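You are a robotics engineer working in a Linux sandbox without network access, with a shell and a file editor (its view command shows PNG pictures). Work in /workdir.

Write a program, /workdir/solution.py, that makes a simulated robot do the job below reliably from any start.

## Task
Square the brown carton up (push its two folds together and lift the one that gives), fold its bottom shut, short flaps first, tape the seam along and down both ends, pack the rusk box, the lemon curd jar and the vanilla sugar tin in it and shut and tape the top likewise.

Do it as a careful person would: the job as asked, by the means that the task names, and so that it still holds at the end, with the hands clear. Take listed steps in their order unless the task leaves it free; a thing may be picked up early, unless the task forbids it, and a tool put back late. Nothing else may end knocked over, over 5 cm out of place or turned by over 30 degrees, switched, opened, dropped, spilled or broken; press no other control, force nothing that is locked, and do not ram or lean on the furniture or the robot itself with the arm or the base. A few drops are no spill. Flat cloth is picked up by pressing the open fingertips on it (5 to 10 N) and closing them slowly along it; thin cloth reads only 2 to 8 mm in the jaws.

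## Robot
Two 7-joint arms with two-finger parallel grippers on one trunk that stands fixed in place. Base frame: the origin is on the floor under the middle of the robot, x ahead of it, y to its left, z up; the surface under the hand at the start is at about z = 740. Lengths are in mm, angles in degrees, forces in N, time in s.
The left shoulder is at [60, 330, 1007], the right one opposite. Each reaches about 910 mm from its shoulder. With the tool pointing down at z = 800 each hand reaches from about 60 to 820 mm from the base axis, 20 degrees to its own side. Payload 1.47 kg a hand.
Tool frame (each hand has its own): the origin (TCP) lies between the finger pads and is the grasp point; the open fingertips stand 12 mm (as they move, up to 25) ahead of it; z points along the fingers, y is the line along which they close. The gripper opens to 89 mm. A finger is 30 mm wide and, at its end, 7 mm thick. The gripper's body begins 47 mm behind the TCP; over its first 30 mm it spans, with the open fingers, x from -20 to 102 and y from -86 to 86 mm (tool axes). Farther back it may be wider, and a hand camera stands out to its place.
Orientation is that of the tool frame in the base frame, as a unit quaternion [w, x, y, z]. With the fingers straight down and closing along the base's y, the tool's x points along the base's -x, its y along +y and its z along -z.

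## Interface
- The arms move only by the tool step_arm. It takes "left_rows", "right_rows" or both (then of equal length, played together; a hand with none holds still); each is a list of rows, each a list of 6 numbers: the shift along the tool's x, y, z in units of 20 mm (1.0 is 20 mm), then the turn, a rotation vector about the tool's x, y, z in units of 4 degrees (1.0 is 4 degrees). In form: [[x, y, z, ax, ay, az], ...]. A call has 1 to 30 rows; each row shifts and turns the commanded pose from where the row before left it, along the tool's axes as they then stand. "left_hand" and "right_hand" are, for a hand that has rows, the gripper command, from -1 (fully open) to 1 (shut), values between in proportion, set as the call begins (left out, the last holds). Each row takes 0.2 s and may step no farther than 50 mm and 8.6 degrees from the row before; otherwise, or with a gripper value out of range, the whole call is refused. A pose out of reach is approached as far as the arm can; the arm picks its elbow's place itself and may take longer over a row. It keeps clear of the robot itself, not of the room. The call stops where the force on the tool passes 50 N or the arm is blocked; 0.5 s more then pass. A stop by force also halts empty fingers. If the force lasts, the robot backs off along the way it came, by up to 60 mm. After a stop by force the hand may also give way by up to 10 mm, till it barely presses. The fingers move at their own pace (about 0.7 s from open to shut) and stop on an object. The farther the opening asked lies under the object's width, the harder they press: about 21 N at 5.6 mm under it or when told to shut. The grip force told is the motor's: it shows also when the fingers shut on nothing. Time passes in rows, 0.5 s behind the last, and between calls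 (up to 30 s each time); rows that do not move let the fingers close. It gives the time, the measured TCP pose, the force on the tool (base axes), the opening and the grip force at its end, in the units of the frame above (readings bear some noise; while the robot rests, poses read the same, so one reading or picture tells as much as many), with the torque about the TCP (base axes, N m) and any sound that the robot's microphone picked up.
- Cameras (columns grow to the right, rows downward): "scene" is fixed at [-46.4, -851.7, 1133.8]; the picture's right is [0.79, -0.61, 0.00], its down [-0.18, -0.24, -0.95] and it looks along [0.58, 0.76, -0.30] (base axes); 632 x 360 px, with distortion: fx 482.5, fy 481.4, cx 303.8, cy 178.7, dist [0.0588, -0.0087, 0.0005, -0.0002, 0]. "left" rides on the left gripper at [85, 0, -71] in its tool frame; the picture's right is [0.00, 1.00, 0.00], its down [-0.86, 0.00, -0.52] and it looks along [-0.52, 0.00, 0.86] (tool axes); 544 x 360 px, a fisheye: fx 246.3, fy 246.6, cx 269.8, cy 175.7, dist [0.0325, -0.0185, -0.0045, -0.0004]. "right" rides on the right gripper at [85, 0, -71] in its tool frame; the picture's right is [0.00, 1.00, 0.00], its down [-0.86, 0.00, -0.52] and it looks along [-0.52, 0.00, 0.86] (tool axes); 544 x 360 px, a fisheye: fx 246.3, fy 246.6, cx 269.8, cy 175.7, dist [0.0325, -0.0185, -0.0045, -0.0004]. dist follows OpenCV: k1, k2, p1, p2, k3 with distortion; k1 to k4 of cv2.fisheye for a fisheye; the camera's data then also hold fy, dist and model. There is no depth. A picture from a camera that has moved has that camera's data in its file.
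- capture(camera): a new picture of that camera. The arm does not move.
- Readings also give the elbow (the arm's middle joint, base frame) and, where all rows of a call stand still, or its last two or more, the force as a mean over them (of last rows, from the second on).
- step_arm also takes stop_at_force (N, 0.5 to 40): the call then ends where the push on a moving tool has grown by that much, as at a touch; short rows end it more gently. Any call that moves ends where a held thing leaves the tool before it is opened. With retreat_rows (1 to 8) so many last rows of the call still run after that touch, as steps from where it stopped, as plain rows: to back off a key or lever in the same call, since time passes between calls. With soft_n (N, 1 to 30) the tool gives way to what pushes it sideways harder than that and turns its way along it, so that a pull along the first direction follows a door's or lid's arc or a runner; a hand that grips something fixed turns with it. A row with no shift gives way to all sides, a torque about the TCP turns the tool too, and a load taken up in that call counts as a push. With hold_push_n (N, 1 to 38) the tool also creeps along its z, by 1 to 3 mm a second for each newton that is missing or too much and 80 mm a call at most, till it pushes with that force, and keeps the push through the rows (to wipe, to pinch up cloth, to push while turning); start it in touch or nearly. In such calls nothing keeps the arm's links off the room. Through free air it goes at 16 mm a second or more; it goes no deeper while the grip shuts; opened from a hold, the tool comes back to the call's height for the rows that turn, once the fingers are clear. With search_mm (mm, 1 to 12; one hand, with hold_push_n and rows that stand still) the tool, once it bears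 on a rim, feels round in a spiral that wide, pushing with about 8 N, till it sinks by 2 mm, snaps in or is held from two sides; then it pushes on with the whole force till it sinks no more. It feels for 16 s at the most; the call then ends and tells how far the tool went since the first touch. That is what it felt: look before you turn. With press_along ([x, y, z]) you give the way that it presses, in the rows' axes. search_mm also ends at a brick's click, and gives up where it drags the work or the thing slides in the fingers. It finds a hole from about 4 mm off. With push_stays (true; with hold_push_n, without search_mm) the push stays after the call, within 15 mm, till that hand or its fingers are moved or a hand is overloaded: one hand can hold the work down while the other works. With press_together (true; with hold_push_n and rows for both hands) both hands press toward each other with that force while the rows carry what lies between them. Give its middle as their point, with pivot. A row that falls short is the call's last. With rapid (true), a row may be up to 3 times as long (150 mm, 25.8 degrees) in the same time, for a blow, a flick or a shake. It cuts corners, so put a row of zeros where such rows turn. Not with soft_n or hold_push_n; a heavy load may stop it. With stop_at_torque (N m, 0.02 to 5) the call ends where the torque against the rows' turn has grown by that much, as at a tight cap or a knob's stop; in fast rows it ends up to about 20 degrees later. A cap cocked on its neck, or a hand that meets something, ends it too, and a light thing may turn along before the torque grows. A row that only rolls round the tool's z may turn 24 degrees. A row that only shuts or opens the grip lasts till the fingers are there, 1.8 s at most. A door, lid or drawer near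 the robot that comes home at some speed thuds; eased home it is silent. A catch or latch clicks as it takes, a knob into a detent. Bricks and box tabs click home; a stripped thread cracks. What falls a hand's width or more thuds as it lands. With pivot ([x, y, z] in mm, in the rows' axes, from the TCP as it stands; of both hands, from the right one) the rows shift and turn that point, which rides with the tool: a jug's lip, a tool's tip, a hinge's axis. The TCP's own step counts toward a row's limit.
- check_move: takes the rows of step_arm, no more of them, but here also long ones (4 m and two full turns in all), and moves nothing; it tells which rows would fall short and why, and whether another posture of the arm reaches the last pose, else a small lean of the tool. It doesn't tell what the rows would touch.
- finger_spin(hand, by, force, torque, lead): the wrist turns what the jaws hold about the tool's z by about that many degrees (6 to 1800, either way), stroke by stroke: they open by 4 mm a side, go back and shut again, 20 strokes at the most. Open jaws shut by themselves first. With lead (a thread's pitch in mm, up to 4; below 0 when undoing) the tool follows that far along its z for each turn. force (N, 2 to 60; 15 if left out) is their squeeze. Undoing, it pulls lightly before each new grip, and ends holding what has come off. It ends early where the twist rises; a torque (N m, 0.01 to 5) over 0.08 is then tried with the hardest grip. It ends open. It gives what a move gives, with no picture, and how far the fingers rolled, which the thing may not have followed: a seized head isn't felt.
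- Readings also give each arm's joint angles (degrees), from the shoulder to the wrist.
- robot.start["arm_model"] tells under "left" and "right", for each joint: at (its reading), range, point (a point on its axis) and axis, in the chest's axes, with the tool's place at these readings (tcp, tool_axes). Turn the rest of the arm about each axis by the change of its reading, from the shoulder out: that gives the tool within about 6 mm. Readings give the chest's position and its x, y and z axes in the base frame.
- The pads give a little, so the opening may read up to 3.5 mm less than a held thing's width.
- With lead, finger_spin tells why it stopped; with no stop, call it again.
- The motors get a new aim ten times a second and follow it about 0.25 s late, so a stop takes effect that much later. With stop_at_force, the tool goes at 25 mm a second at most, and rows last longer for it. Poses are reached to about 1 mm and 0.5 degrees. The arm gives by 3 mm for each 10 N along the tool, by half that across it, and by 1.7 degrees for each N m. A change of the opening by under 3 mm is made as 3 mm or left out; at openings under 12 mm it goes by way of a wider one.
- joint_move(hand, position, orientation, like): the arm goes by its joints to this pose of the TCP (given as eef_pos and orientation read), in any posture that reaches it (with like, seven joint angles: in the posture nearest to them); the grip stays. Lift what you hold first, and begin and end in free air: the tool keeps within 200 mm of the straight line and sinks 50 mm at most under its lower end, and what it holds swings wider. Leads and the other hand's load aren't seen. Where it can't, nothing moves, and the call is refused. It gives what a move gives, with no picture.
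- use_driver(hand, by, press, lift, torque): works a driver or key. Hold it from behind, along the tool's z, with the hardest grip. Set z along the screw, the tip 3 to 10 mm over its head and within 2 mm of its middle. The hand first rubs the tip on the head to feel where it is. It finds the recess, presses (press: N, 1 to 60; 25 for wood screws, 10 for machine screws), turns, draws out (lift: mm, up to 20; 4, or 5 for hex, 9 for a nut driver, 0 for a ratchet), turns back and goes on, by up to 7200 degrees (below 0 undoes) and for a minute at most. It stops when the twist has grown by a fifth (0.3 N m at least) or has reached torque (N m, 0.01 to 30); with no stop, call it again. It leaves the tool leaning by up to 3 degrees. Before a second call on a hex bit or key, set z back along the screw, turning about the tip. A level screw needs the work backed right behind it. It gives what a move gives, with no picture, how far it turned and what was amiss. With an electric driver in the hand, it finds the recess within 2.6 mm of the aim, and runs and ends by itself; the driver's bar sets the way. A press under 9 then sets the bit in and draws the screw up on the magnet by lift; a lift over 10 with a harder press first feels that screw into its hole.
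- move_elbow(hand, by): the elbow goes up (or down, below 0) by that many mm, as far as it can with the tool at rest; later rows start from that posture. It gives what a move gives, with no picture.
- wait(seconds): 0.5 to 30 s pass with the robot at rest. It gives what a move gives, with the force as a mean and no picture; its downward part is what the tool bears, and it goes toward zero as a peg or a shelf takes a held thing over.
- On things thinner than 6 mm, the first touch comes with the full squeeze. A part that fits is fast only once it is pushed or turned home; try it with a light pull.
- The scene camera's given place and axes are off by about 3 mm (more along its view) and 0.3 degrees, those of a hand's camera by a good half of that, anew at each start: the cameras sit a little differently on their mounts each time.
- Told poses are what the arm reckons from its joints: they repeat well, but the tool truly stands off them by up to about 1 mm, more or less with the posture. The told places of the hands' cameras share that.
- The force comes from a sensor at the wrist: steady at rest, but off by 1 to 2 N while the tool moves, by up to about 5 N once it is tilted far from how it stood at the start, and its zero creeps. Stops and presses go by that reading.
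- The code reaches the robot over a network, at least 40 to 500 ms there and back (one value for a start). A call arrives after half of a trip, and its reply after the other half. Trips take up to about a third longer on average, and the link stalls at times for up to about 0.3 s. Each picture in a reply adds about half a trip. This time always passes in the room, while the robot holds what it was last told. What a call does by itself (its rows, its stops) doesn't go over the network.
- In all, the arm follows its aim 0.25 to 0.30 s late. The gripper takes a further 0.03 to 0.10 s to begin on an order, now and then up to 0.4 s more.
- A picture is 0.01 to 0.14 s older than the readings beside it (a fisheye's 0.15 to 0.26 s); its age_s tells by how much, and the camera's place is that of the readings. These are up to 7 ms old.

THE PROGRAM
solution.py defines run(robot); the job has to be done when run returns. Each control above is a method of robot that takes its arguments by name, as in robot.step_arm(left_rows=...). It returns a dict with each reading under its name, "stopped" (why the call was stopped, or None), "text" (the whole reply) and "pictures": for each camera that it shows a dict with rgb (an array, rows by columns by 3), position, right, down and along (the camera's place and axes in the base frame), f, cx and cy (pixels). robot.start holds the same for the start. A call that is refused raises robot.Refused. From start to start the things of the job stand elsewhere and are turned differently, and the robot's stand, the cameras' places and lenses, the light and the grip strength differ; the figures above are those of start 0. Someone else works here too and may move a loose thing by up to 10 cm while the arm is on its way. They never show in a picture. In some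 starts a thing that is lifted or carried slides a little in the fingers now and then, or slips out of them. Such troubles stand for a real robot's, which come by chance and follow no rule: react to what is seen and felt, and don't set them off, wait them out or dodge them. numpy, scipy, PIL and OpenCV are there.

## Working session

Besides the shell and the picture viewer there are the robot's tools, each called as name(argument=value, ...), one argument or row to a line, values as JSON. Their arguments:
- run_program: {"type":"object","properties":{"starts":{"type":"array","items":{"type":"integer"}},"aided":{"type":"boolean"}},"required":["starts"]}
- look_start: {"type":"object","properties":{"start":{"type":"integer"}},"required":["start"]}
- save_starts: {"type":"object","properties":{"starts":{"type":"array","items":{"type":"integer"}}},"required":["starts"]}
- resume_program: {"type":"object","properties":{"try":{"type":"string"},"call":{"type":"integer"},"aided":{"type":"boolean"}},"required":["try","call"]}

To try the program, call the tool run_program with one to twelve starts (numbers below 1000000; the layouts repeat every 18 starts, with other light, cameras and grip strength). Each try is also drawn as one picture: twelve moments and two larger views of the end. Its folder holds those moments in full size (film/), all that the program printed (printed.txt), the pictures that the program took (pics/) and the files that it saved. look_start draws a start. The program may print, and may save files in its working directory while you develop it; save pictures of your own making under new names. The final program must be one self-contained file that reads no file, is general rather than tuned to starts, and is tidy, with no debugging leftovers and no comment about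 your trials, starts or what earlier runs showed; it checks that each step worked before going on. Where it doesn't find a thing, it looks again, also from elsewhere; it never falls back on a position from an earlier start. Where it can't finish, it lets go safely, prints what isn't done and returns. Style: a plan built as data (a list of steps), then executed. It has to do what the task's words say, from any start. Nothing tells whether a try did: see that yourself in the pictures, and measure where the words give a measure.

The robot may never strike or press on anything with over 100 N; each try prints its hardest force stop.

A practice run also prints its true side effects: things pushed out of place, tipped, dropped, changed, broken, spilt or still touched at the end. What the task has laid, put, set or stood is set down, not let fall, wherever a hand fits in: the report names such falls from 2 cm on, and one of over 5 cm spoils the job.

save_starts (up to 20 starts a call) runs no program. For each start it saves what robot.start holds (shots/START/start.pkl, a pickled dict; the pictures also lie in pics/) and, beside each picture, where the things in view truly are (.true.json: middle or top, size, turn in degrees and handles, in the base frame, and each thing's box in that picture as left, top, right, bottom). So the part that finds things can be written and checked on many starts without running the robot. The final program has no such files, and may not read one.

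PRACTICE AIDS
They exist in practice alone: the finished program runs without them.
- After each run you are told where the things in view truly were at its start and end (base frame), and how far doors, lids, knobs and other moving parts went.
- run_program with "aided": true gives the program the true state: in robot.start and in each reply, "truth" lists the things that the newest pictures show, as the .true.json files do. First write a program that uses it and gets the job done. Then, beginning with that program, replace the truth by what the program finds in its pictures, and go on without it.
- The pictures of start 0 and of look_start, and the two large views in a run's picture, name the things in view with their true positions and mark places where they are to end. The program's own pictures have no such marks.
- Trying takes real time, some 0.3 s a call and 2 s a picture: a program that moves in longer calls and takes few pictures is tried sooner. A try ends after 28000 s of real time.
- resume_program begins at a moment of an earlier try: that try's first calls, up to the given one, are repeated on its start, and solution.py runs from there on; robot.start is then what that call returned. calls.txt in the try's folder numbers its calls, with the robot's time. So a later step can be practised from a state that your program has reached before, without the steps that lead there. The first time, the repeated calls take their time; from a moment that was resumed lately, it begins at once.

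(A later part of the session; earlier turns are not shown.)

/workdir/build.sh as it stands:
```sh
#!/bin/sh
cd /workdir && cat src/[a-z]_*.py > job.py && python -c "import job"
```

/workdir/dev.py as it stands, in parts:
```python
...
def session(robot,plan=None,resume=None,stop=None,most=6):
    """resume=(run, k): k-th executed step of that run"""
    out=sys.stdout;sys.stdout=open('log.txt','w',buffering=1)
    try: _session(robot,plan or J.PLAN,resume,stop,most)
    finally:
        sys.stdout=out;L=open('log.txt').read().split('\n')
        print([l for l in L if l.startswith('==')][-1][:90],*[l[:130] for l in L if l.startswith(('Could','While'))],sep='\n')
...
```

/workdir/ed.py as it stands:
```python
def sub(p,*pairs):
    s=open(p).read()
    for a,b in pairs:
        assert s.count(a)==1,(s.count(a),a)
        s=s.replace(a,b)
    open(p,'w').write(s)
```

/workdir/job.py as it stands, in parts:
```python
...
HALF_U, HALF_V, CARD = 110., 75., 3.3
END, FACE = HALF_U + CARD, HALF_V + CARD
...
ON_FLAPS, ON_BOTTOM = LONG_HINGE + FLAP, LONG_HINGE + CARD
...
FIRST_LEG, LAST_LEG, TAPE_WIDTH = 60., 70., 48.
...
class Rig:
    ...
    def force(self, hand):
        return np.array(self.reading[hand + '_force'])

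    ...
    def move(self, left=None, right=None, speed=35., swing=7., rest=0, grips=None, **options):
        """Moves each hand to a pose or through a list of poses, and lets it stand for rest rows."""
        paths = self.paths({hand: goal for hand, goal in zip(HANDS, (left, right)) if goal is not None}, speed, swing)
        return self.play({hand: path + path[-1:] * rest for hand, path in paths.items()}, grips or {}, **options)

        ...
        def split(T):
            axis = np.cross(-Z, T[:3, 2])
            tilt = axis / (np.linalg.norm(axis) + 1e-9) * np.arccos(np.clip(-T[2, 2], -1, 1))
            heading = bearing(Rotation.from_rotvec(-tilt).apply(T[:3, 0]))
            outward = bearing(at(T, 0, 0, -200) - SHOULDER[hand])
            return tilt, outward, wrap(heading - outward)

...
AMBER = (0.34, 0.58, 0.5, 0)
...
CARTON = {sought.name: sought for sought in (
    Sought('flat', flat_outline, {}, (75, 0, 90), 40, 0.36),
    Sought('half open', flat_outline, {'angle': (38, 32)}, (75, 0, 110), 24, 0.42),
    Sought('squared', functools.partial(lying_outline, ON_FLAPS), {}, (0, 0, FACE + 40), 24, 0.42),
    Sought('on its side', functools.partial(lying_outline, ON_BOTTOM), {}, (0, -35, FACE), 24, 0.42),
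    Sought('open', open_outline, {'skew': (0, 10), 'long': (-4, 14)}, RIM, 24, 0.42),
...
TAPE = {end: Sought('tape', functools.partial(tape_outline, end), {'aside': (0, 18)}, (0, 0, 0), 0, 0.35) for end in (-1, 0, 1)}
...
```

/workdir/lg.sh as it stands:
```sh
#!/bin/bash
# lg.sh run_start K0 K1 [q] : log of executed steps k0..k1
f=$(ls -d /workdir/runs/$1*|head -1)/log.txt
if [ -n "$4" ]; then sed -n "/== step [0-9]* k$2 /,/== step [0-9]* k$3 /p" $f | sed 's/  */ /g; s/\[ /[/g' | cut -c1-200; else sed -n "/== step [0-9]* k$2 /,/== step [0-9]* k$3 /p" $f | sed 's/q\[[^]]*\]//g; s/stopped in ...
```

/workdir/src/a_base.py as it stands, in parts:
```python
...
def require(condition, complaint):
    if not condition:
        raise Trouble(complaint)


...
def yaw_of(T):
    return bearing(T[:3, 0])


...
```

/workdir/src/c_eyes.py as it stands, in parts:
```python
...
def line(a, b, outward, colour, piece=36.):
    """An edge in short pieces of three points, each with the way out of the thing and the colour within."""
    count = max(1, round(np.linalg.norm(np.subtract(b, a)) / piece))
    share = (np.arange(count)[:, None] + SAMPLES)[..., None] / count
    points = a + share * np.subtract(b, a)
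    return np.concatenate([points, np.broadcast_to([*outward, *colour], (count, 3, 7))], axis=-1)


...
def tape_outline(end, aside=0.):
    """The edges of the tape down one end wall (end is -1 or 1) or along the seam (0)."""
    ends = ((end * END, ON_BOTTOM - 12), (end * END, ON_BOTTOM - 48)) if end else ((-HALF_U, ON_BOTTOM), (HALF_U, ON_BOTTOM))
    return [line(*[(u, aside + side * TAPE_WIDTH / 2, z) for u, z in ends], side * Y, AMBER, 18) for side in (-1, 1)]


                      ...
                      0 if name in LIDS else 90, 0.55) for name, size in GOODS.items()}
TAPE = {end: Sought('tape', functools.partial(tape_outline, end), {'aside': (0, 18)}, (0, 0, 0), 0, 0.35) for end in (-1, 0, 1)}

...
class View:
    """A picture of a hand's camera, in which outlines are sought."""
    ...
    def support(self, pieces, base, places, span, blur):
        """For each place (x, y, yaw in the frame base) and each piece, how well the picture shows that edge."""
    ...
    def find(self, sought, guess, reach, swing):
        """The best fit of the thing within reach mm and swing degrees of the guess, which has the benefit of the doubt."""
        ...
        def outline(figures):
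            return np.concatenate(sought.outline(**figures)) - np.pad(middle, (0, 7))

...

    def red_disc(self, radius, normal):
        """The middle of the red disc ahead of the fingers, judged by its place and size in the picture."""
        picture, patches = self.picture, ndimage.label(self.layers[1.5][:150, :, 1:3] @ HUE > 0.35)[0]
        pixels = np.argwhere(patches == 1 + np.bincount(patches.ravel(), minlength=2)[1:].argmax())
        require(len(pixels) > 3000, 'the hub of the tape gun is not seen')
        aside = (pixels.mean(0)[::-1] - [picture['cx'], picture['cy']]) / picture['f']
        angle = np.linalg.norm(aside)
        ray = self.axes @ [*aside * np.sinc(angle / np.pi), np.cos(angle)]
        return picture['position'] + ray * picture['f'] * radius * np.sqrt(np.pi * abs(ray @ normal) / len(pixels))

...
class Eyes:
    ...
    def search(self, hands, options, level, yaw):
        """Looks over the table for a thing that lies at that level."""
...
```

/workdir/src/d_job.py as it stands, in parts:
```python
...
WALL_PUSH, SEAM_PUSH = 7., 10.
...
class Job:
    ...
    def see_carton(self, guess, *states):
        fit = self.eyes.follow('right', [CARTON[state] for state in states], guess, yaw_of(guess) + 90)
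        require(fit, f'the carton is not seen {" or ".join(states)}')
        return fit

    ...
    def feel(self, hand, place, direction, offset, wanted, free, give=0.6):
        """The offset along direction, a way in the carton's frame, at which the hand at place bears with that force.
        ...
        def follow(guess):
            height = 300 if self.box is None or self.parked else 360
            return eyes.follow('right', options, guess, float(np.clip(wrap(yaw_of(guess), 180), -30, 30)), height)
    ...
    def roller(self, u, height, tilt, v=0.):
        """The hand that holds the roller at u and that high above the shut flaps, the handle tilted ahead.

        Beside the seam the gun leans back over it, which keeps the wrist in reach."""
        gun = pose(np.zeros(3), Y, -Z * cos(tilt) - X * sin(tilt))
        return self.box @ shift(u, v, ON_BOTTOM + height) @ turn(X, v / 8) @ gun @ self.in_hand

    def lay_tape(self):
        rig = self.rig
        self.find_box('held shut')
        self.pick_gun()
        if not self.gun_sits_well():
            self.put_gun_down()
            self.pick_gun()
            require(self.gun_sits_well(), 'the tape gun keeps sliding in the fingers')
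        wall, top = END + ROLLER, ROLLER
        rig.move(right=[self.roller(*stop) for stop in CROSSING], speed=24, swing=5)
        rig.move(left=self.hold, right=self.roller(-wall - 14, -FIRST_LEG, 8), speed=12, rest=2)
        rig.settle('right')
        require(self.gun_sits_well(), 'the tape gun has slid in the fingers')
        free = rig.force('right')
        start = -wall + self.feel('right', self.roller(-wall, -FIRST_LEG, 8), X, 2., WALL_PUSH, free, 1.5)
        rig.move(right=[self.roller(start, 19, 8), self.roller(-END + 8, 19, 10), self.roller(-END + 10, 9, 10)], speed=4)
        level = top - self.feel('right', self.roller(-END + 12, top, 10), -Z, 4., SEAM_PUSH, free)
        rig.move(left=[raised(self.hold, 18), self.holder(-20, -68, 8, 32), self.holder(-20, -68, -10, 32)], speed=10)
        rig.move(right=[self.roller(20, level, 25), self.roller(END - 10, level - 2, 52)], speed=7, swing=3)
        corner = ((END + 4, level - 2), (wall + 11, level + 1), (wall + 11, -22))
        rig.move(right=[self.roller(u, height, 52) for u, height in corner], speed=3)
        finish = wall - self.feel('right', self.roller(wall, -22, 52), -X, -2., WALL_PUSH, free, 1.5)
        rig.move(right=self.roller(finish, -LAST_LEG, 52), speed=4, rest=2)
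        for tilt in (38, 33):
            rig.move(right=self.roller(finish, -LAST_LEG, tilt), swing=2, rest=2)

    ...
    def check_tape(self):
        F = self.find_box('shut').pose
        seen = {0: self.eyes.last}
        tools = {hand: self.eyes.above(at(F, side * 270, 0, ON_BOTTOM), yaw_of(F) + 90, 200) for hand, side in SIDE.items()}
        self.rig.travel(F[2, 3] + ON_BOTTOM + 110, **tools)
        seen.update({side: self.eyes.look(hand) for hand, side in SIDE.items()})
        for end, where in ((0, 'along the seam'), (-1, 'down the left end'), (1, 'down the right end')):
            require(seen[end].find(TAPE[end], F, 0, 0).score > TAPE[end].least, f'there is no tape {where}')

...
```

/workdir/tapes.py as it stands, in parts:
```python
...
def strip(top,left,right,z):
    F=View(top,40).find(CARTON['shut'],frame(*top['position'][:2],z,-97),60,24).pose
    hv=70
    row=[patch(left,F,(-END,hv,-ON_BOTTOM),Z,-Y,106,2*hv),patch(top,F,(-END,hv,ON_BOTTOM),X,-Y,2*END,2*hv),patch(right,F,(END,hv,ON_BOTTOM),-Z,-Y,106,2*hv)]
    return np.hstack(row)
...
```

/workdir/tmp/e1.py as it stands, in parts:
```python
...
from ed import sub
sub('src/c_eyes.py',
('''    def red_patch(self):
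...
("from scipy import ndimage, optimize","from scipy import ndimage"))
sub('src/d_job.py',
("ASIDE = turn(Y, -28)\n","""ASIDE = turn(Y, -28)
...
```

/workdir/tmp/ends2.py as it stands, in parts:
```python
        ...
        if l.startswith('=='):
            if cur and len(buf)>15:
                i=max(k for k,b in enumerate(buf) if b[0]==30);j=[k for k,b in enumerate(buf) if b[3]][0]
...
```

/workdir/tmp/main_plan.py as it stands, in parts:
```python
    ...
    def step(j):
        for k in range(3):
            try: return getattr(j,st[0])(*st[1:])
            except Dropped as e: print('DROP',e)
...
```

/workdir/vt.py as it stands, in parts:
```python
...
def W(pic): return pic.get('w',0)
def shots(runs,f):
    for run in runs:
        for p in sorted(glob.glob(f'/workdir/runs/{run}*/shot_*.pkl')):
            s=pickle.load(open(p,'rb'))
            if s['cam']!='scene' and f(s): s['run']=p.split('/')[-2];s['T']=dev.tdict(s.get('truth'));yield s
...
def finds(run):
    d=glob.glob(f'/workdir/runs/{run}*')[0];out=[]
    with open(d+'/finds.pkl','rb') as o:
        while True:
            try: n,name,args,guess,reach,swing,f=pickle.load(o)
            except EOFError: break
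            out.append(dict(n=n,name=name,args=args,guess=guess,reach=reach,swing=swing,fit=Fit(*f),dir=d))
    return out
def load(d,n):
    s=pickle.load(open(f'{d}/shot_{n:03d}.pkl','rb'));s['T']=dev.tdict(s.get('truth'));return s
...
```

View /workdir/tmp/v.png

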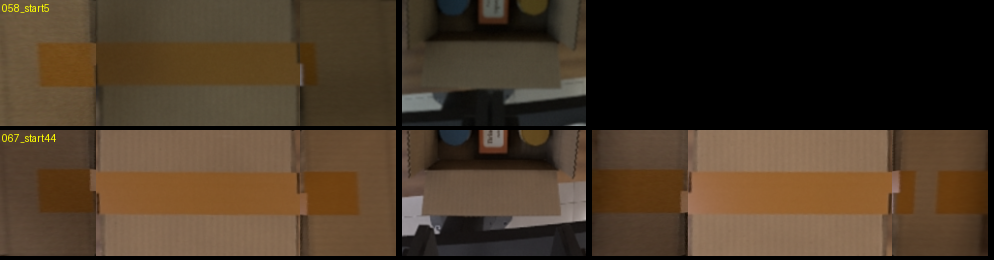

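```bash
cd /workdir && sed -i 's/if cur and len(buf)>15:/if cur and len(buf)>15 and sum(b[3] for b in buf)>1:/' tmp/ends2.py && python tmp/ends2.py 067_start4 060 059 058 2>&1 | tail -32; ./lg.sh 058_start5 8 9 | tail -22; cat clear.py | head -50
```

```text
 #132 s4 r:[469 -59 1061] F[1. 5. -4.] w22 
 #133 s3 r:[468 -61 1061] F[0.9 5.9 -3.4] w22 
 ! hands 39 at row 0/26 gun-left 24 at 24
 #134 s26 r:[465 -77 1130] F[-0.1 0. 1.3] w22 
 ! hands 48 at row 0/3 gun-left 23 at 0
 #135 s3 r:[464 -79 1129] F[-0.2 0.5 2.7] w22 
 ! hands 48 at row 0/3 gun-left 23 at 0
 #136 s3 r:[464 -79 1129] F[-0.6 0.1 7.4] w22 
 ! hands 45 at row 2/12 gun-left 19 at 4
 #137 s12 l:[384 -133 945] F[-0.6 3.8 13.8] w0 
 ! hands 74 at row 0/50 gun-left 14 at 20
 #138 s30 r:[416 -279 1112] F[0.1 1.5 9. ] w22 
 #139 s20 r:[386 -407 1071] F[-0.1 0.6 3.1] w22 
 #140 s19 r:[379 -439 1050] F[-2.8 -12.5 15.3] w22 
 #141 s4 r:[379 -436 1052] F[-3.9 -17.6 19. ] w22 
 #142 s4 r:[378 -438 1050] F[-2.2 -9.6 13.5] w22 
 #143 s4 r:[378 -440 1048] F[-1.3 -5.9 11.1] w22 
 #144 s3 r:[378 -439 1049] F[-1.7 -7.6 12. ] w22 
 #145 s14 r:[377 -444 1004] F[-6.2 -19.2 20.9] w35 
 #146 s9 r:[387 -406 1033] F[-5.4 -15.9 19.1] w39 
 #147 s5 r:[391 -390 1040] F[-5.8 -13.9 18.2] w40 
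== step 9 k9 (resume call 147) put the tape gun down
"""gripper outline and clearances (dev only)"""
import itertools,functools
import numpy as np
from scipy.spatial import cKDTree
from job import at,tip_length,inv
def box(x,y,z,s=9):
    g=[np.linspace(a,b,max(2,int(abs(b-a)/s)+2)) for a,b in (x,y,z)]
    P=np.array(list(itertools.product(*g)))
    return P[np.any([(P[:,i]==g[i][0])|(P[:,i]==g[i][-1]) for i in range(3)],0)]
@functools.lru_cache(None)
def outline(w):
    tl=tip_length(w);K=np.interp(w,[0,45,89],[52,72,87]);kz=np.interp(w,[0,45,89],[-42,-50,-68]);P=[]
    for s in (1,-1):
        P+=[box((-15,15),(s*w/2,s*(w/2+6.5)),(tl-39,tl),6),box((-8,8),(s*w/2,s*(w/2+12.5)),(tl-39,tl-7.6)),box((-10,10),(s*30,s*K),(kz-15,kz+8))]
    P+=[box((-22,32),(-50,50),(-123,-45),12),box((-58,-32),(-16,16),(-123,-76)),box((74,105),(-14,14),(-100,-62))]
    a=np.radians(np.arange(0,360,20));P+=[np.c_[48*np.cos(a),48*np.sin(a),0*a+z] for z in range(-130,-300,-15)]
    return np.vstack(P)
@functools.lru_cache(None)
def tree(w): return cKDTree(outline(w))
def hands(L,wl,R,wr):
    return tree(int(wl/5)*5).query(at(inv(L)@R,outline(int(wr/5)*5)))[0].min()
a=np.radians(np.arange(0,360,15))
GUN=np.vstack([np.c_[-106+54.5*np.cos(a),58.5+54.5*np.sin(a),0*a+z] for z in(-29,0,26)]+[box((-295,-163),(22,44),(-14,14)),box((-60,12),(-12,28),(-29,26))])
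def lowest(T,w): return at(T,outline(int(w/5)*5))[:,2].min()
```

```bash
cd /workdir && cat > tmp/ends2.py <<'E'
import sys,glob,re
import numpy as np
for run in sys.argv[1:]:
  for f in sorted(glob.glob(f'/workdir/runs/{run}*/log.txt')):
    for blk in re.split(r'\n(?===)',open(f).read()):
        if 'seam' not in blk.split('\n')[0] or 'TROUBLE' in blk: continue
        m=re.search(r'held shut \S+ \[([^]]*)\] (\S+) err \[([^]]*)\]',blk)
        if not m: continue
        B=np.array(m[1].split(),float);yaw=float(m[2]);a=np.radians(yaw);U=np.array([np.cos(a),np.sin(a),0]);V=np.array([-U[1],U[0],0]);e0=np.array(m[3].split(),float)
        buf=[]
        for l in blk.split('\n'):
            m=re.search(r'step(\d+) .*r:\[([^]]*)\] F\[([^]]*)\] w(\d+)',l)
            if m: p=np.array(m[2].split(),float)-B;F=np.array(m[3].split(),float);buf.append((int(m[1]),(p@U,p@V,p[2]),(F@U,F[2]),' l:' in l))
        try:
            i=max(k for k,b in enumerate(buf) if b[0]==30);j=[k for k,b in enumerate(buf) if b[3]][0];e=[k for k in range(j+1,i) if buf[k][0]>16][0]
        except IndexError: continue
        s=lambda b:f"{b[1][0]:.0f},{b[1][2]:.0f}({b[2][0]:.0f},{b[2][1]:.0f})"
        print(f.split('/')[-2][:3]+'_'+f.split('/')[-2][9:],blk.split()[2],f'e{e0[0]:.0f}','L',s(buf[e-1]),'T',s(buf[e]),s(buf[i-1]),'R',*[s(b) for b in buf[i:i+3]],s(buf[-4]))
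E
python tmp/ends2.py 067 060 059 058
```

```text
067_36 8 e-2 L -117,192(-6,-4) T -102,265(1,5) -100,265(-0,5) R 104,248(-0,8) 237,208(0,3) 269,178(1,-4) 262,178(8,-2)
067_36 22 e-1 L -120,194(-6,-4) T -101,264(-1,2) -100,263(-2,7) R 106,247(-1,8) 237,207(-0,3) 272,179(1,-3) 257,179(8,-0)
067_37 8 e-0 L -120,193(-7,-4) T -103,263(0,1) -102,262(-0,5) R 104,245(-1,8) 235,206(0,2) 268,179(-0,-4) 255,179(6,-3)
067_37 22 e-1 L -122,193(-6,-4) T -100,263(0,-0) -98,261(-0,6) R 108,245(0,10) 239,205(-1,3) 272,179(0,-4) 255,179(7,-2)
067_38 8 e-1 L -119,194(-6,-4) T -99,264(-0,1) -98,263(0,6) R 107,247(-1,8) 239,206(-1,2) 271,179(0,-5) 260,180(6,-3)
067_38 22 e-2 L -121,194(-6,-4) T -101,264(0,3) -99,264(-0,6) R 106,248(-1,8) 239,207(0,2) 271,180(1,-4) 256,181(7,-2)
067_39 8 e-3 L -118,193(-6,-3) T -99,266(0,10) -97,266(-0,6) R 107,249(-1,8) 239,208(0,3) 273,176(1,-3) 262,177(8,-0)
067_39 22 e-2 L -121,194(-6,-4) T -101,263(0,-3) -98,260(0,7) R 106,244(-0,9) 239,203(-0,4) 271,179(0,-3) 255,180(7,-1)
067_41 8 e0 L -121,194(-6,-4) T -100,265(-0,3) -98,264(-1,5) R 107,248(0,7) 239,208(2,3) 272,178(1,-4) 258,179(7,-2)
067_41 22 e0 L -121,195(-5,-4) T -100,263(1,3) -99,263(-0,7) R 107,247(-0,9) 239,208(1,2) 272,180(1,-4) 257,181(8,-1)
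067_43 8 e-5 L -114,193(-6,-4) T -99,263(-1,2) -97,261(0,5) R 107,245(-2,7) 239,204(-1,2) 273,177(0,-4) 261,177(7,-1)
067_43 22 e-4 L -116,195(-7,-4) T -101,262(-0,-4) -100,260(-1,7) R 106,243(-0,9) 237,202(-1,4) 270,177(-0,-4) 259,179(7,-2)
067_44 8 e-3 L -116,193(-7,-5) T -101,268(-1,11) -99,268(-2,5) R 105,251(-2,5) 238,210(-1,-0) 271,179(-1,-5) 262,180(7,-2)
067_44 22 e-2 L -119,193(-7,-5) T -103,266(-3,4) -101,266(-4,5) R 104,249(-2,8) 237,207(-0,2) 274,185(12,13) 271,183(6,9)
067_45 8 e-3 L -119,193(-6,-4) T -102,263(0,1) -99,262(0,5) R 105,245(-1,8) 237,205(-0,2) 270,178(0,-4) 259,178(7,-2)
060_1 8 e-1 L -118,193(-6,-4) T -102,267(0,7) -100,267(-0,6) R 106,250(-0,8) 238,209(-0,1) 270,179(0,-3) 261,181(7,-2)
060_1 22 e-1 L -121,193(-6,-4) T -104,266(-3,5) -103,266(-3,6) R 105,250(-1,9) 237,209(-0,3) 270,180(-0,-3) 260,181(7,-1)
060_14 8 e-2 L -120,194(-7,-7) T -102,263(-1,-2) -100,261(-1,2) R 105,245(-2,5) 238,205(-1,0) 270,178(-1,-6) 257,180(7,-4)
060_14 22 e-0 L -121,194(-7,-7) T -103,265(-2,2) -102,265(-2,4) R 103,249(-2,4) 236,209(-0,-1) 268,179(-1,-6) 257,181(6,-4)
060_15 8 e-2 L -118,195(-6,-4) T -99,265(-1,1) -98,263(-1,5) R 108,247(-2,8) 240,206(-0,3) 272,179(-0,-4) 261,180(6,-2)
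060_15 22 e-3 L -120,193(-6,-4) T -104,263(-2,-2) -101,262(-3,5) R 106,245(-1,8) 236,205(-1,2) 270,180(-1,-4) 258,181(7,-2)
060_3 22 e-3 L -119,193(-6,-3) T -100,260(-0,-3) -99,259(-0,7) R 105,244(-1,8) 238,203(0,3) 271,179(-0,-4) 254,180(7,-2)
060_6 8 e-3 L -120,193(-6,-5) T -102,263(-0,1) -98,261(-1,5) R 106,245(-2,7) 237,205(-1,2) 270,178(-1,-5) 256,180(8,-2)
060_6 22 e-1 L -120,194(-7,-5) T -101,263(-1,1) -99,263(-1,6) R 107,247(-2,6) 239,207(-1,0) 271,178(-1,-5) 255,179(7,-2)
059_10 8 e-2 L -118,194(-7,-4) T -101,263(-1,1) -99,263(-1,4) R 106,247(-2,7) 239,207(-1,1) 272,179(-0,-4) 260,180(6,-2)
059_11 8 e-5 L -118,194(-5,-3) T -102,263(0,2) -100,262(1,8) R 105,246(1,10) 238,206(0,5) 272,179(2,-1) 261,180(9,1)
059_12 8 e-4 L -120,195(-5,-3) T -101,264(1,2) -99,263(-0,7) R 106,248(1,9) 239,208(2,2) 271,180(2,-3) 259,181(8,-1)
059_7 8 e1 L -119,194(-6,-3) T -103,264(-0,3) -101,264(-1,6) R 104,247(-1,6) 237,207(-0,1) 269,178(-0,-4) 257,179(7,-1)
059_8 8 e-2 L -119,193(-6,-4) T -103,264(-0,3) -101,264(-1,5) R 104,248(-1,7) 235,207(-1,2) 268,178(-0,-4) 259,179(8,-2)
058_0 8 e-2 L -119,192(-7,-5) T -101,262(-2,2) -99,262(-2,7) R 106,245(-3,8) 238,205(-3,2) 264,176(-2,-5) 257,178(7,-3)
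058_2 8 e-2 L -120,194(-6,-4) T -102,263(0,1) -99,262(0,6) R 106,246(-1,8) 238,205(-1,2) 264,179(0,-4) 256,179(7,-2)
058_4 8 e-6 L -120,194(-7,-3) T -101,263(-1,-4) -98,261(-1,6) R 106,245(-2,8) 238,204(-1,3) 265,179(-0,-4) 258,180(7,-1)
058_5 8 e-4 L -118,195(-6,-3) T -101,264(0,1) -99,263(0,7) R 106,246(-1,9) 238,205(-1,3) 271,184(13,15) 271,183(8,12)
058_9 8 e-1 L -122,194(-6,-2) T -102,265(-0,4) -100,265(-1,9) R 106,249(-1,11) 238,208(-2,4) 264,179(-1,-1) 256,181(7,1)
```

```bash
cd /workdir && cat > tmp/tsc.py <<'E'
import sys;sys.path.insert(0,'/workdir')
from vt import *
import os
for run in sys.argv[1:]:
  for d in sorted(glob.glob(f'/workdir/runs/{run}*')):
    if not os.path.exists(d+'/finds.pkl'): continue
    r=d.split('/')[-1];out=[]
    F=[f for f in finds(r+'/') if f['name']=='tape'] if 0 else []
    with open(d+'/finds.pkl','rb') as o:
        while True:
            try: n,name,args,guess,reach,swing,f=pickle.load(o)
            except EOFError: break
            if name=='tape': F.append((n,args[0],guess))
    ns=sorted(int(p[-7:-4]) for p in glob.glob(d+'/shot_*.pkl'))
    for n,end,guess in F:
        if end==0: continue
        k=ns.index(n)-(end<0);s=load(d,ns[k]);V=View(s['pic'],W(s['pic']));fit=V.find(TAPE[end],guess,0,0)
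        P=np.concatenate([line((end*END,fit.figures['aside']+side*24,ON_BOTTOM-6),(end*END,fit.figures['aside']+side*24,ON_BOTTOM-66),side*Y,AMBER,10) for side in(-1,1)])
        w=V.support(P,fit.pose,np.zeros((1,3)),3,1.5)[0].reshape(2,-1)
        out.append(f"{fit.score:.2f}:"+''.join(str(int(x*10)) for x in w.max(0)))
    print(r,*out)
E
python tmp/tsc.py 067 060 059 058
```

```text
067_start36 0.81:888898 0.49:877778 0.81:888888 0.46:877788
067_start37 0.81:888889 0.53:657688 0.83:988888 0.52:656666
067_start38 0.56:977779 0.44:667788 0.62:877787 0.43:877777
067_start39 0.85:788891 0.62:777789 0.85:888889 0.57:877667
067_start41 0.76:888889 0.53:877788 0.85:988889 0.54:788778
067_start42
067_start43 0.84:888897 0.59:777788 0.90:989999 0.58:777878
067_start44 0.73:977789 0.61:977889 0.77:978888 0.49:981097
067_start45 0.74:888888 0.40:666688
060_start1 0.74:987779 0.54:967779 0.78:888888 0.51:977777
060_start14 0.71:777795 0.54:666679 0.76:777788 0.51:666767
060_start15 0.64:666679 0.51:677688 0.76:888778 0.56:876777
060_start17
060_start3 0.88:888990 0.53:978889 0.85:888888 0.47:677667
060_start6 0.81:878897 0.52:666686 0.86:888899 0.57:766777
059_start10 0.87:888998 0.63:977779
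059_start11 0.93:999980 0.54:978889
059_start12 0.73:977889 0.48:777778
059_start13 0.69:877789 0.55:788789
059_start7 0.78:788999 0.53:777788
059_start8 0.68:767798 0.56:878889
058_start0 0.64:967779 0.54:777778
058_start16
058_start2 0.90:999999 0.56:877779
058_start4 0.94:999970 0.66:877889
058_start5 0.89:988998 0.44:880000
058_start9 0.67:677691 0.54:988889
```

```bash
cd /workdir && cat > tmp/e2.py <<'E'
import sys;sys.path.insert(0,'/workdir')
from ed import sub
sub('src/c_eyes.py',
('''    ends = ((end * END, ON_BOTTOM - 12), (end * END, ON_BOTTOM - 48)) if end else ((-HALF_U, ON_BOTTOM), (HALF_U, ON_BOTTOM))
    return [line(*[(u, aside + side * TAPE_WIDTH / 2, z) for u, z in ends], side * Y, AMBER, 18) for side in (-1, 1)]
''','''    ends = [(end * END, ON_BOTTOM - depth) for depth in (10, 46)] if end else [(u, ON_BOTTOM) for u in (-96, 96)]
    return [line(*[(u, aside + side * TAPE_WIDTH / 2, z) for u, z in ends], side * Y, AMBER, 12) for side in (-1, 1)]
'''),
("(0, 0, 0), 0, 0.35) for end in (-1, 0, 1)}","(0, 0, 0), 0, 0.3) for end in (-1, 0, 1)}"),
('''    def red_disc(self''','''    def unbroken(self, strip, place):
        """How well the strip shows where it shows least, by the better of its two edges."""
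        edges = strip.outline(**self.find(strip, place, 0, 0).figures)
        return np.maximum(*[self.support(edge, place, np.zeros((1, 3)), 3, 1.5) for edge in edges]).min()

    def red_disc(self'''))
sub('src/d_job.py',
("seen[end].find(TAPE[end], F, 0, 0).score > TAPE[end].least, f'there is no tape {where}'","seen[end].unbroken(TAPE[end], F) > TAPE[end].least, f'tape is missing {where}'"),
('''        corner = ((END + 4, level - 2), (wall + 11, level + 1), (wall + 11, -22))
        rig.move(right=[self.roller(u, height, 52) for u, height in corner], speed=3)
        finish = wall - self.feel('right', self.roller(wall, -22, 52), -X, -2., WALL_PUSH, free, 1.5)
''','''        for beyond in (12, 21, 30):
            corner = ((END + 4, level - 2), (wall + beyond, level + 1), (wall + beyond, -22))
            rig.move(right=[self.roller(u, height, 52) for u, height in corner[beyond > 12:]], speed=3)
            if (rig.force('right') - free)[2] < 7:
                break
        finish = wall - self.feel('right', self.roller(wall, -22, 52), -X, 10. - beyond, WALL_PUSH, free, 1.5)
'''))
E
python tmp/e2.py && ./build.sh && cat > tmp/tsc.py <<'E'
import sys;sys.path.insert(0,'/workdir')
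from vt import *
import os
for run in sys.argv[1:]:
  for d in sorted(glob.glob(f'/workdir/runs/{run}*')):
    if not os.path.exists(d+'/finds.pkl'): continue
    r=d.split('/')[-1];out=[];F=[]
    with open(d+'/finds.pkl','rb') as o:
        while True:
            try: n,name,args,guess,reach,swing,f=pickle.load(o)
            except EOFError: break
            if name=='tape': F.append((n,args[0],guess))
    ns=sorted(int(p[-7:-4]) for p in glob.glob(d+'/shot_*.pkl'))
    for n,end,guess in F:
        k=ns.index(n)-{1:0,-1:1,0:2}[end];s=load(d,ns[k]);V=View(s['pic'],W(s['pic']))
        out.append(f"{V.unbroken(TAPE[end],guess):.2f}")
    print(r,*out)
E
python tmp/tsc.py 067 060 059 058 057 056
```

```text
067_start36 0.88 0.83 0.78 0.84 0.81 0.72
067_start37 0.85 0.79 0.61 0.82 0.86 0.57
067_start38 0.92 0.71 0.73 0.86 0.75 0.74
067_start39 0.87 0.80 0.78 0.86 0.85 0.76
067_start41 0.90 0.80 0.78 0.82 0.83 0.77
067_start42
067_start43 0.88 0.80 0.74 0.87 0.88 0.75
067_start44 0.88 0.76 0.75 0.50 0.80 0.07
067_start45 0.92 0.83 0.66
060_start1 0.85 0.73 0.64 0.80 0.84 0.73
060_start14 0.86 0.76 0.60 0.89 0.81 0.66
060_start15 0.89 0.64 0.73 0.83 0.76 0.70
060_start17
060_start3 0.88 0.85 0.79 0.87 0.85 0.67
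060_start6 0.88 0.81 0.62 0.80 0.84 0.65
059_start10 0.88 0.86 0.74
059_start11 0.89 0.94 0.77
059_start12 0.87 0.76 0.71
059_start13 0.89 0.75 0.74
059_start7 0.87 0.79 0.72
059_start8 0.88 0.63 0.78
058_start0 0.88 0.68 0.74
058_start16
058_start2 0.86 0.90 0.69
058_start4 0.82 0.94 0.78
058_start5 0.85 0.89 0.01
058_start9 0.88 0.69 0.80
057_start1
056_start1
```

```bash
cd /workdir && python - <<'E'
import sys;sys.path.insert(0,'/workdir')
from ed import sub
sub('src/d_job.py',
('''        for beyond in (12, 21, 30):
            corner = ((END + 4, level - 2), (wall + beyond, level + 1), (wall + beyond, -22))
            rig.move(right=[self.roller(u, height, 52) for u, height in corner[beyond > 12:]], speed=3)
''','''        rig.move(right=self.roller(END + 4, level - 2, 52), speed=3)
        for beyond in (12, 21, 30):
            rig.move(right=[self.roller(wall + beyond, height, 52) for height in (level + 1, -22)], speed=3)
'''))
E
./build.sh; for f in runs/0[4-6]*/log.txt; do grep -A1 "TROUBLE the .* lost what" $f | grep TRUE | head -3 | while read l; do echo "$f $(echo $l | sed 's/.*rusk box:/rusk:/' | cut -c1-220)"; done; done; grep -c "== step 1[567] " runs/0[5-6]*/log.txt | awk -F: '{s+=$2} END {print s}'; grep -B12 "TROUBLE the .* lost what" runs/0[4-6]*/log.txt | grep "== step" | cut -c1-120
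```

```text
runs/059_start7/log.txt rusk:[342.0, 163.0, 770.0]156.0,0 lemon curd jar:[392.0, 238.0, 772.0]153.0,0 vanilla sugar tin:[415.0, 327.0, 770.0]153.0,0 red tape gun:[396.0, -395.0, 769.0]-31.0,0
runs/060_start17/log.txt rusk:[431.0, 275.0, 770.0]30.0,0 lemon curd jar:[464.0, 190.0, 772.0]27.0,0 vanilla sugar tin:[523.0, 119.0, 770.0]27.0,0 red tape gun:[347.0, -304.0, 767.0]-19.0,176
runs/060_start6/log.txt TRUE [507.0, -180.0, 792.0] -95.0 90 btf=90 bw=88 ftf=90 lBf=90 ltf=90 lw=92 vanilla sugar tin:[426.0, -97.0, 767.0]136.0,0 red tape gun:[658.0, -492.0, 769.0]-15.0,0
runs/062_start17/log.txt rusk:[431.0, 275.0, 770.0]30.0,0 lemon curd jar:[464.0, 190.0, 772.0]27.0,0 vanilla sugar tin:[523.0, 119.0, 770.0]27.0,0 red tape gun:[827.0, -351.0, 789.0]-85.0,90
runs/064_start17/log.txt rusk:[431.0, 275.0, 770.0]30.0,0 lemon curd jar:[464.0, 190.0, 772.0]27.0,0 vanilla sugar tin:[523.0, 120.0, 770.0]27.0,0 red tape gun:[735.0, -533.0, 769.0]34.0,0
runs/064_start17/log.txt rusk:[431.0, 275.0, 770.0]30.0,0 lemon curd jar:[464.0, 190.0, 772.0]27.0,0 vanilla sugar tin:[523.0, 120.0, 770.0]27.0,0 red tape gun:[531.0, -462.0, 769.0]8.0,0
runs/064_start8/log.txt rusk:[620.0, 194.0, 770.0]-90.0,0 lemon curd jar:[531.0, 210.0, 772.0]-93.0,0 vanilla sugar tin:[440.0, 195.0, 770.0]-93.0,0 red tape gun:[472.0, -713.0, 770.0]17.0,1
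runs/064_start8/log.txt rusk:[620.0, 194.0, 770.0]-90.0,0 lemon curd jar:[531.0, 210.0, 772.0]-93.0,0 vanilla sugar tin:[440.0, 195.0, 770.0]-93.0,0 red tape gun:[732.0, -441.0, 789.0]-6.0,90
runs/065_start23/log.txt rusk:[466.0, 81.0, 770.0]164.0,0 lemon curd jar:[505.0, 162.0, 772.0]161.0,0 vanilla sugar tin:[515.0, 254.0, 770.0]161.0,0 red tape gun:[549.0, -520.0, 769.0]5.0,0
runs/067_start45/log.txt rusk:[429.0, -206.0, 764.0]-7.0,0 lemon curd jar:[407.0, -276.0, 770.0]-79.0,0 vanilla sugar tin:[420.0, -63.0, 760.0]-65.0,0
95
runs/059_start7/log.txt-== step 8 k13 (resume call 165) tape the bottom seam and both ends
runs/060_start6/log.txt-== step 23 k24 (resume call 350) put the tape gun down
```

```bash
cd /workdir && python - <<'E'
import sys;sys.path.insert(0,'/workdir')
from ed import sub
sub('src/d_job.py',
('''        fit = self.eyes.follow('right', [CARTON[state] for state in states], guess, yaw_of(guess) + 90)
        require(fit,''','''        eyes, options = self.eyes, [CARTON[state] for state in states]
        fit = eyes.follow('right', options, guess, yaw_of(guess) + 90)
        if not fit and 'held shut' not in states:
            fit = eyes.search(['right'], [option._replace(swing=90) for option in options], guess[2, 3], yaw_of(guess))
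            fit = fit and eyes.follow('right', options, fit.pose, yaw_of(fit.pose) + 90)
        require(fit,'''))
E
./build.sh; cat tmp/devwrap.py; cat tmp/droptest.py; cat > tmp/slidetest.py <<'E'
import sys
sys.path.insert(0,'/workdir')
import dev,job
def run(robot):
    real=job.Job.gun_sits_well;n=[0]
    def faked(s):
        ok=real(s);n[0]+=1;print('   GAUGE',n[0],ok,(s.in_hand-s.as_taken[0])[:3,3])
        return ok and n[0] not in (1,4)
    job.Job.gun_sits_well=faked
    dev.session(robot,stop=12)
E
cp tmp/slidetest.py solution.py
```

```text
import sys; sys.path.insert(0,'/workdir')
from dev import *
def run(robot): session(robot)
import sys; sys.path.insert(0,'/workdir')
from dev import *
def drop(job,share):
    rig=job.rig;wall=END+ROLLER
    job.box=raised(job.spot,ON_FLAPS) if job.box is None else job.box
    job.place_box('open')
    job.withdraw('left')
    job.pick_gun()
    path=rig.paths({'right':job.gun_swing()+[job.roller(150,30,10,72),job.roller(-50,30,10,72)]},24,5)['right']
    rng=np.random.default_rng(int(abs(job.gun_home[1,3])*10+share*100));k=int(np.clip(share+rng.uniform(-.04,.04),.05,.9)*len(path))
    rig.play({'right':path[:k]},{});rig.holds.clear()
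    rig.play({'right':path[k:k+4]},{'right':32})
    job.let_go()
    rig.robot.capture(camera='scene');T=tdict(rig.robot.last.get('truth'));g=T.get('red tape gun')
    print('DROP',k,len(path),rig.aim['right'][:3,3].round(),path[k][:3,3].round(),g and (g['centre'],g['yaw'],g['tilt']),brief(T)[:34])
def run(robot):
    plan=PLAN[:5]
    for s in (.3,.2,.42,.5,.6,.7):
        plan+=[Step('drop',drop,(s,),(1,)),Step('park',Job.park_gun)]
    session(robot,plan,most=4)
```

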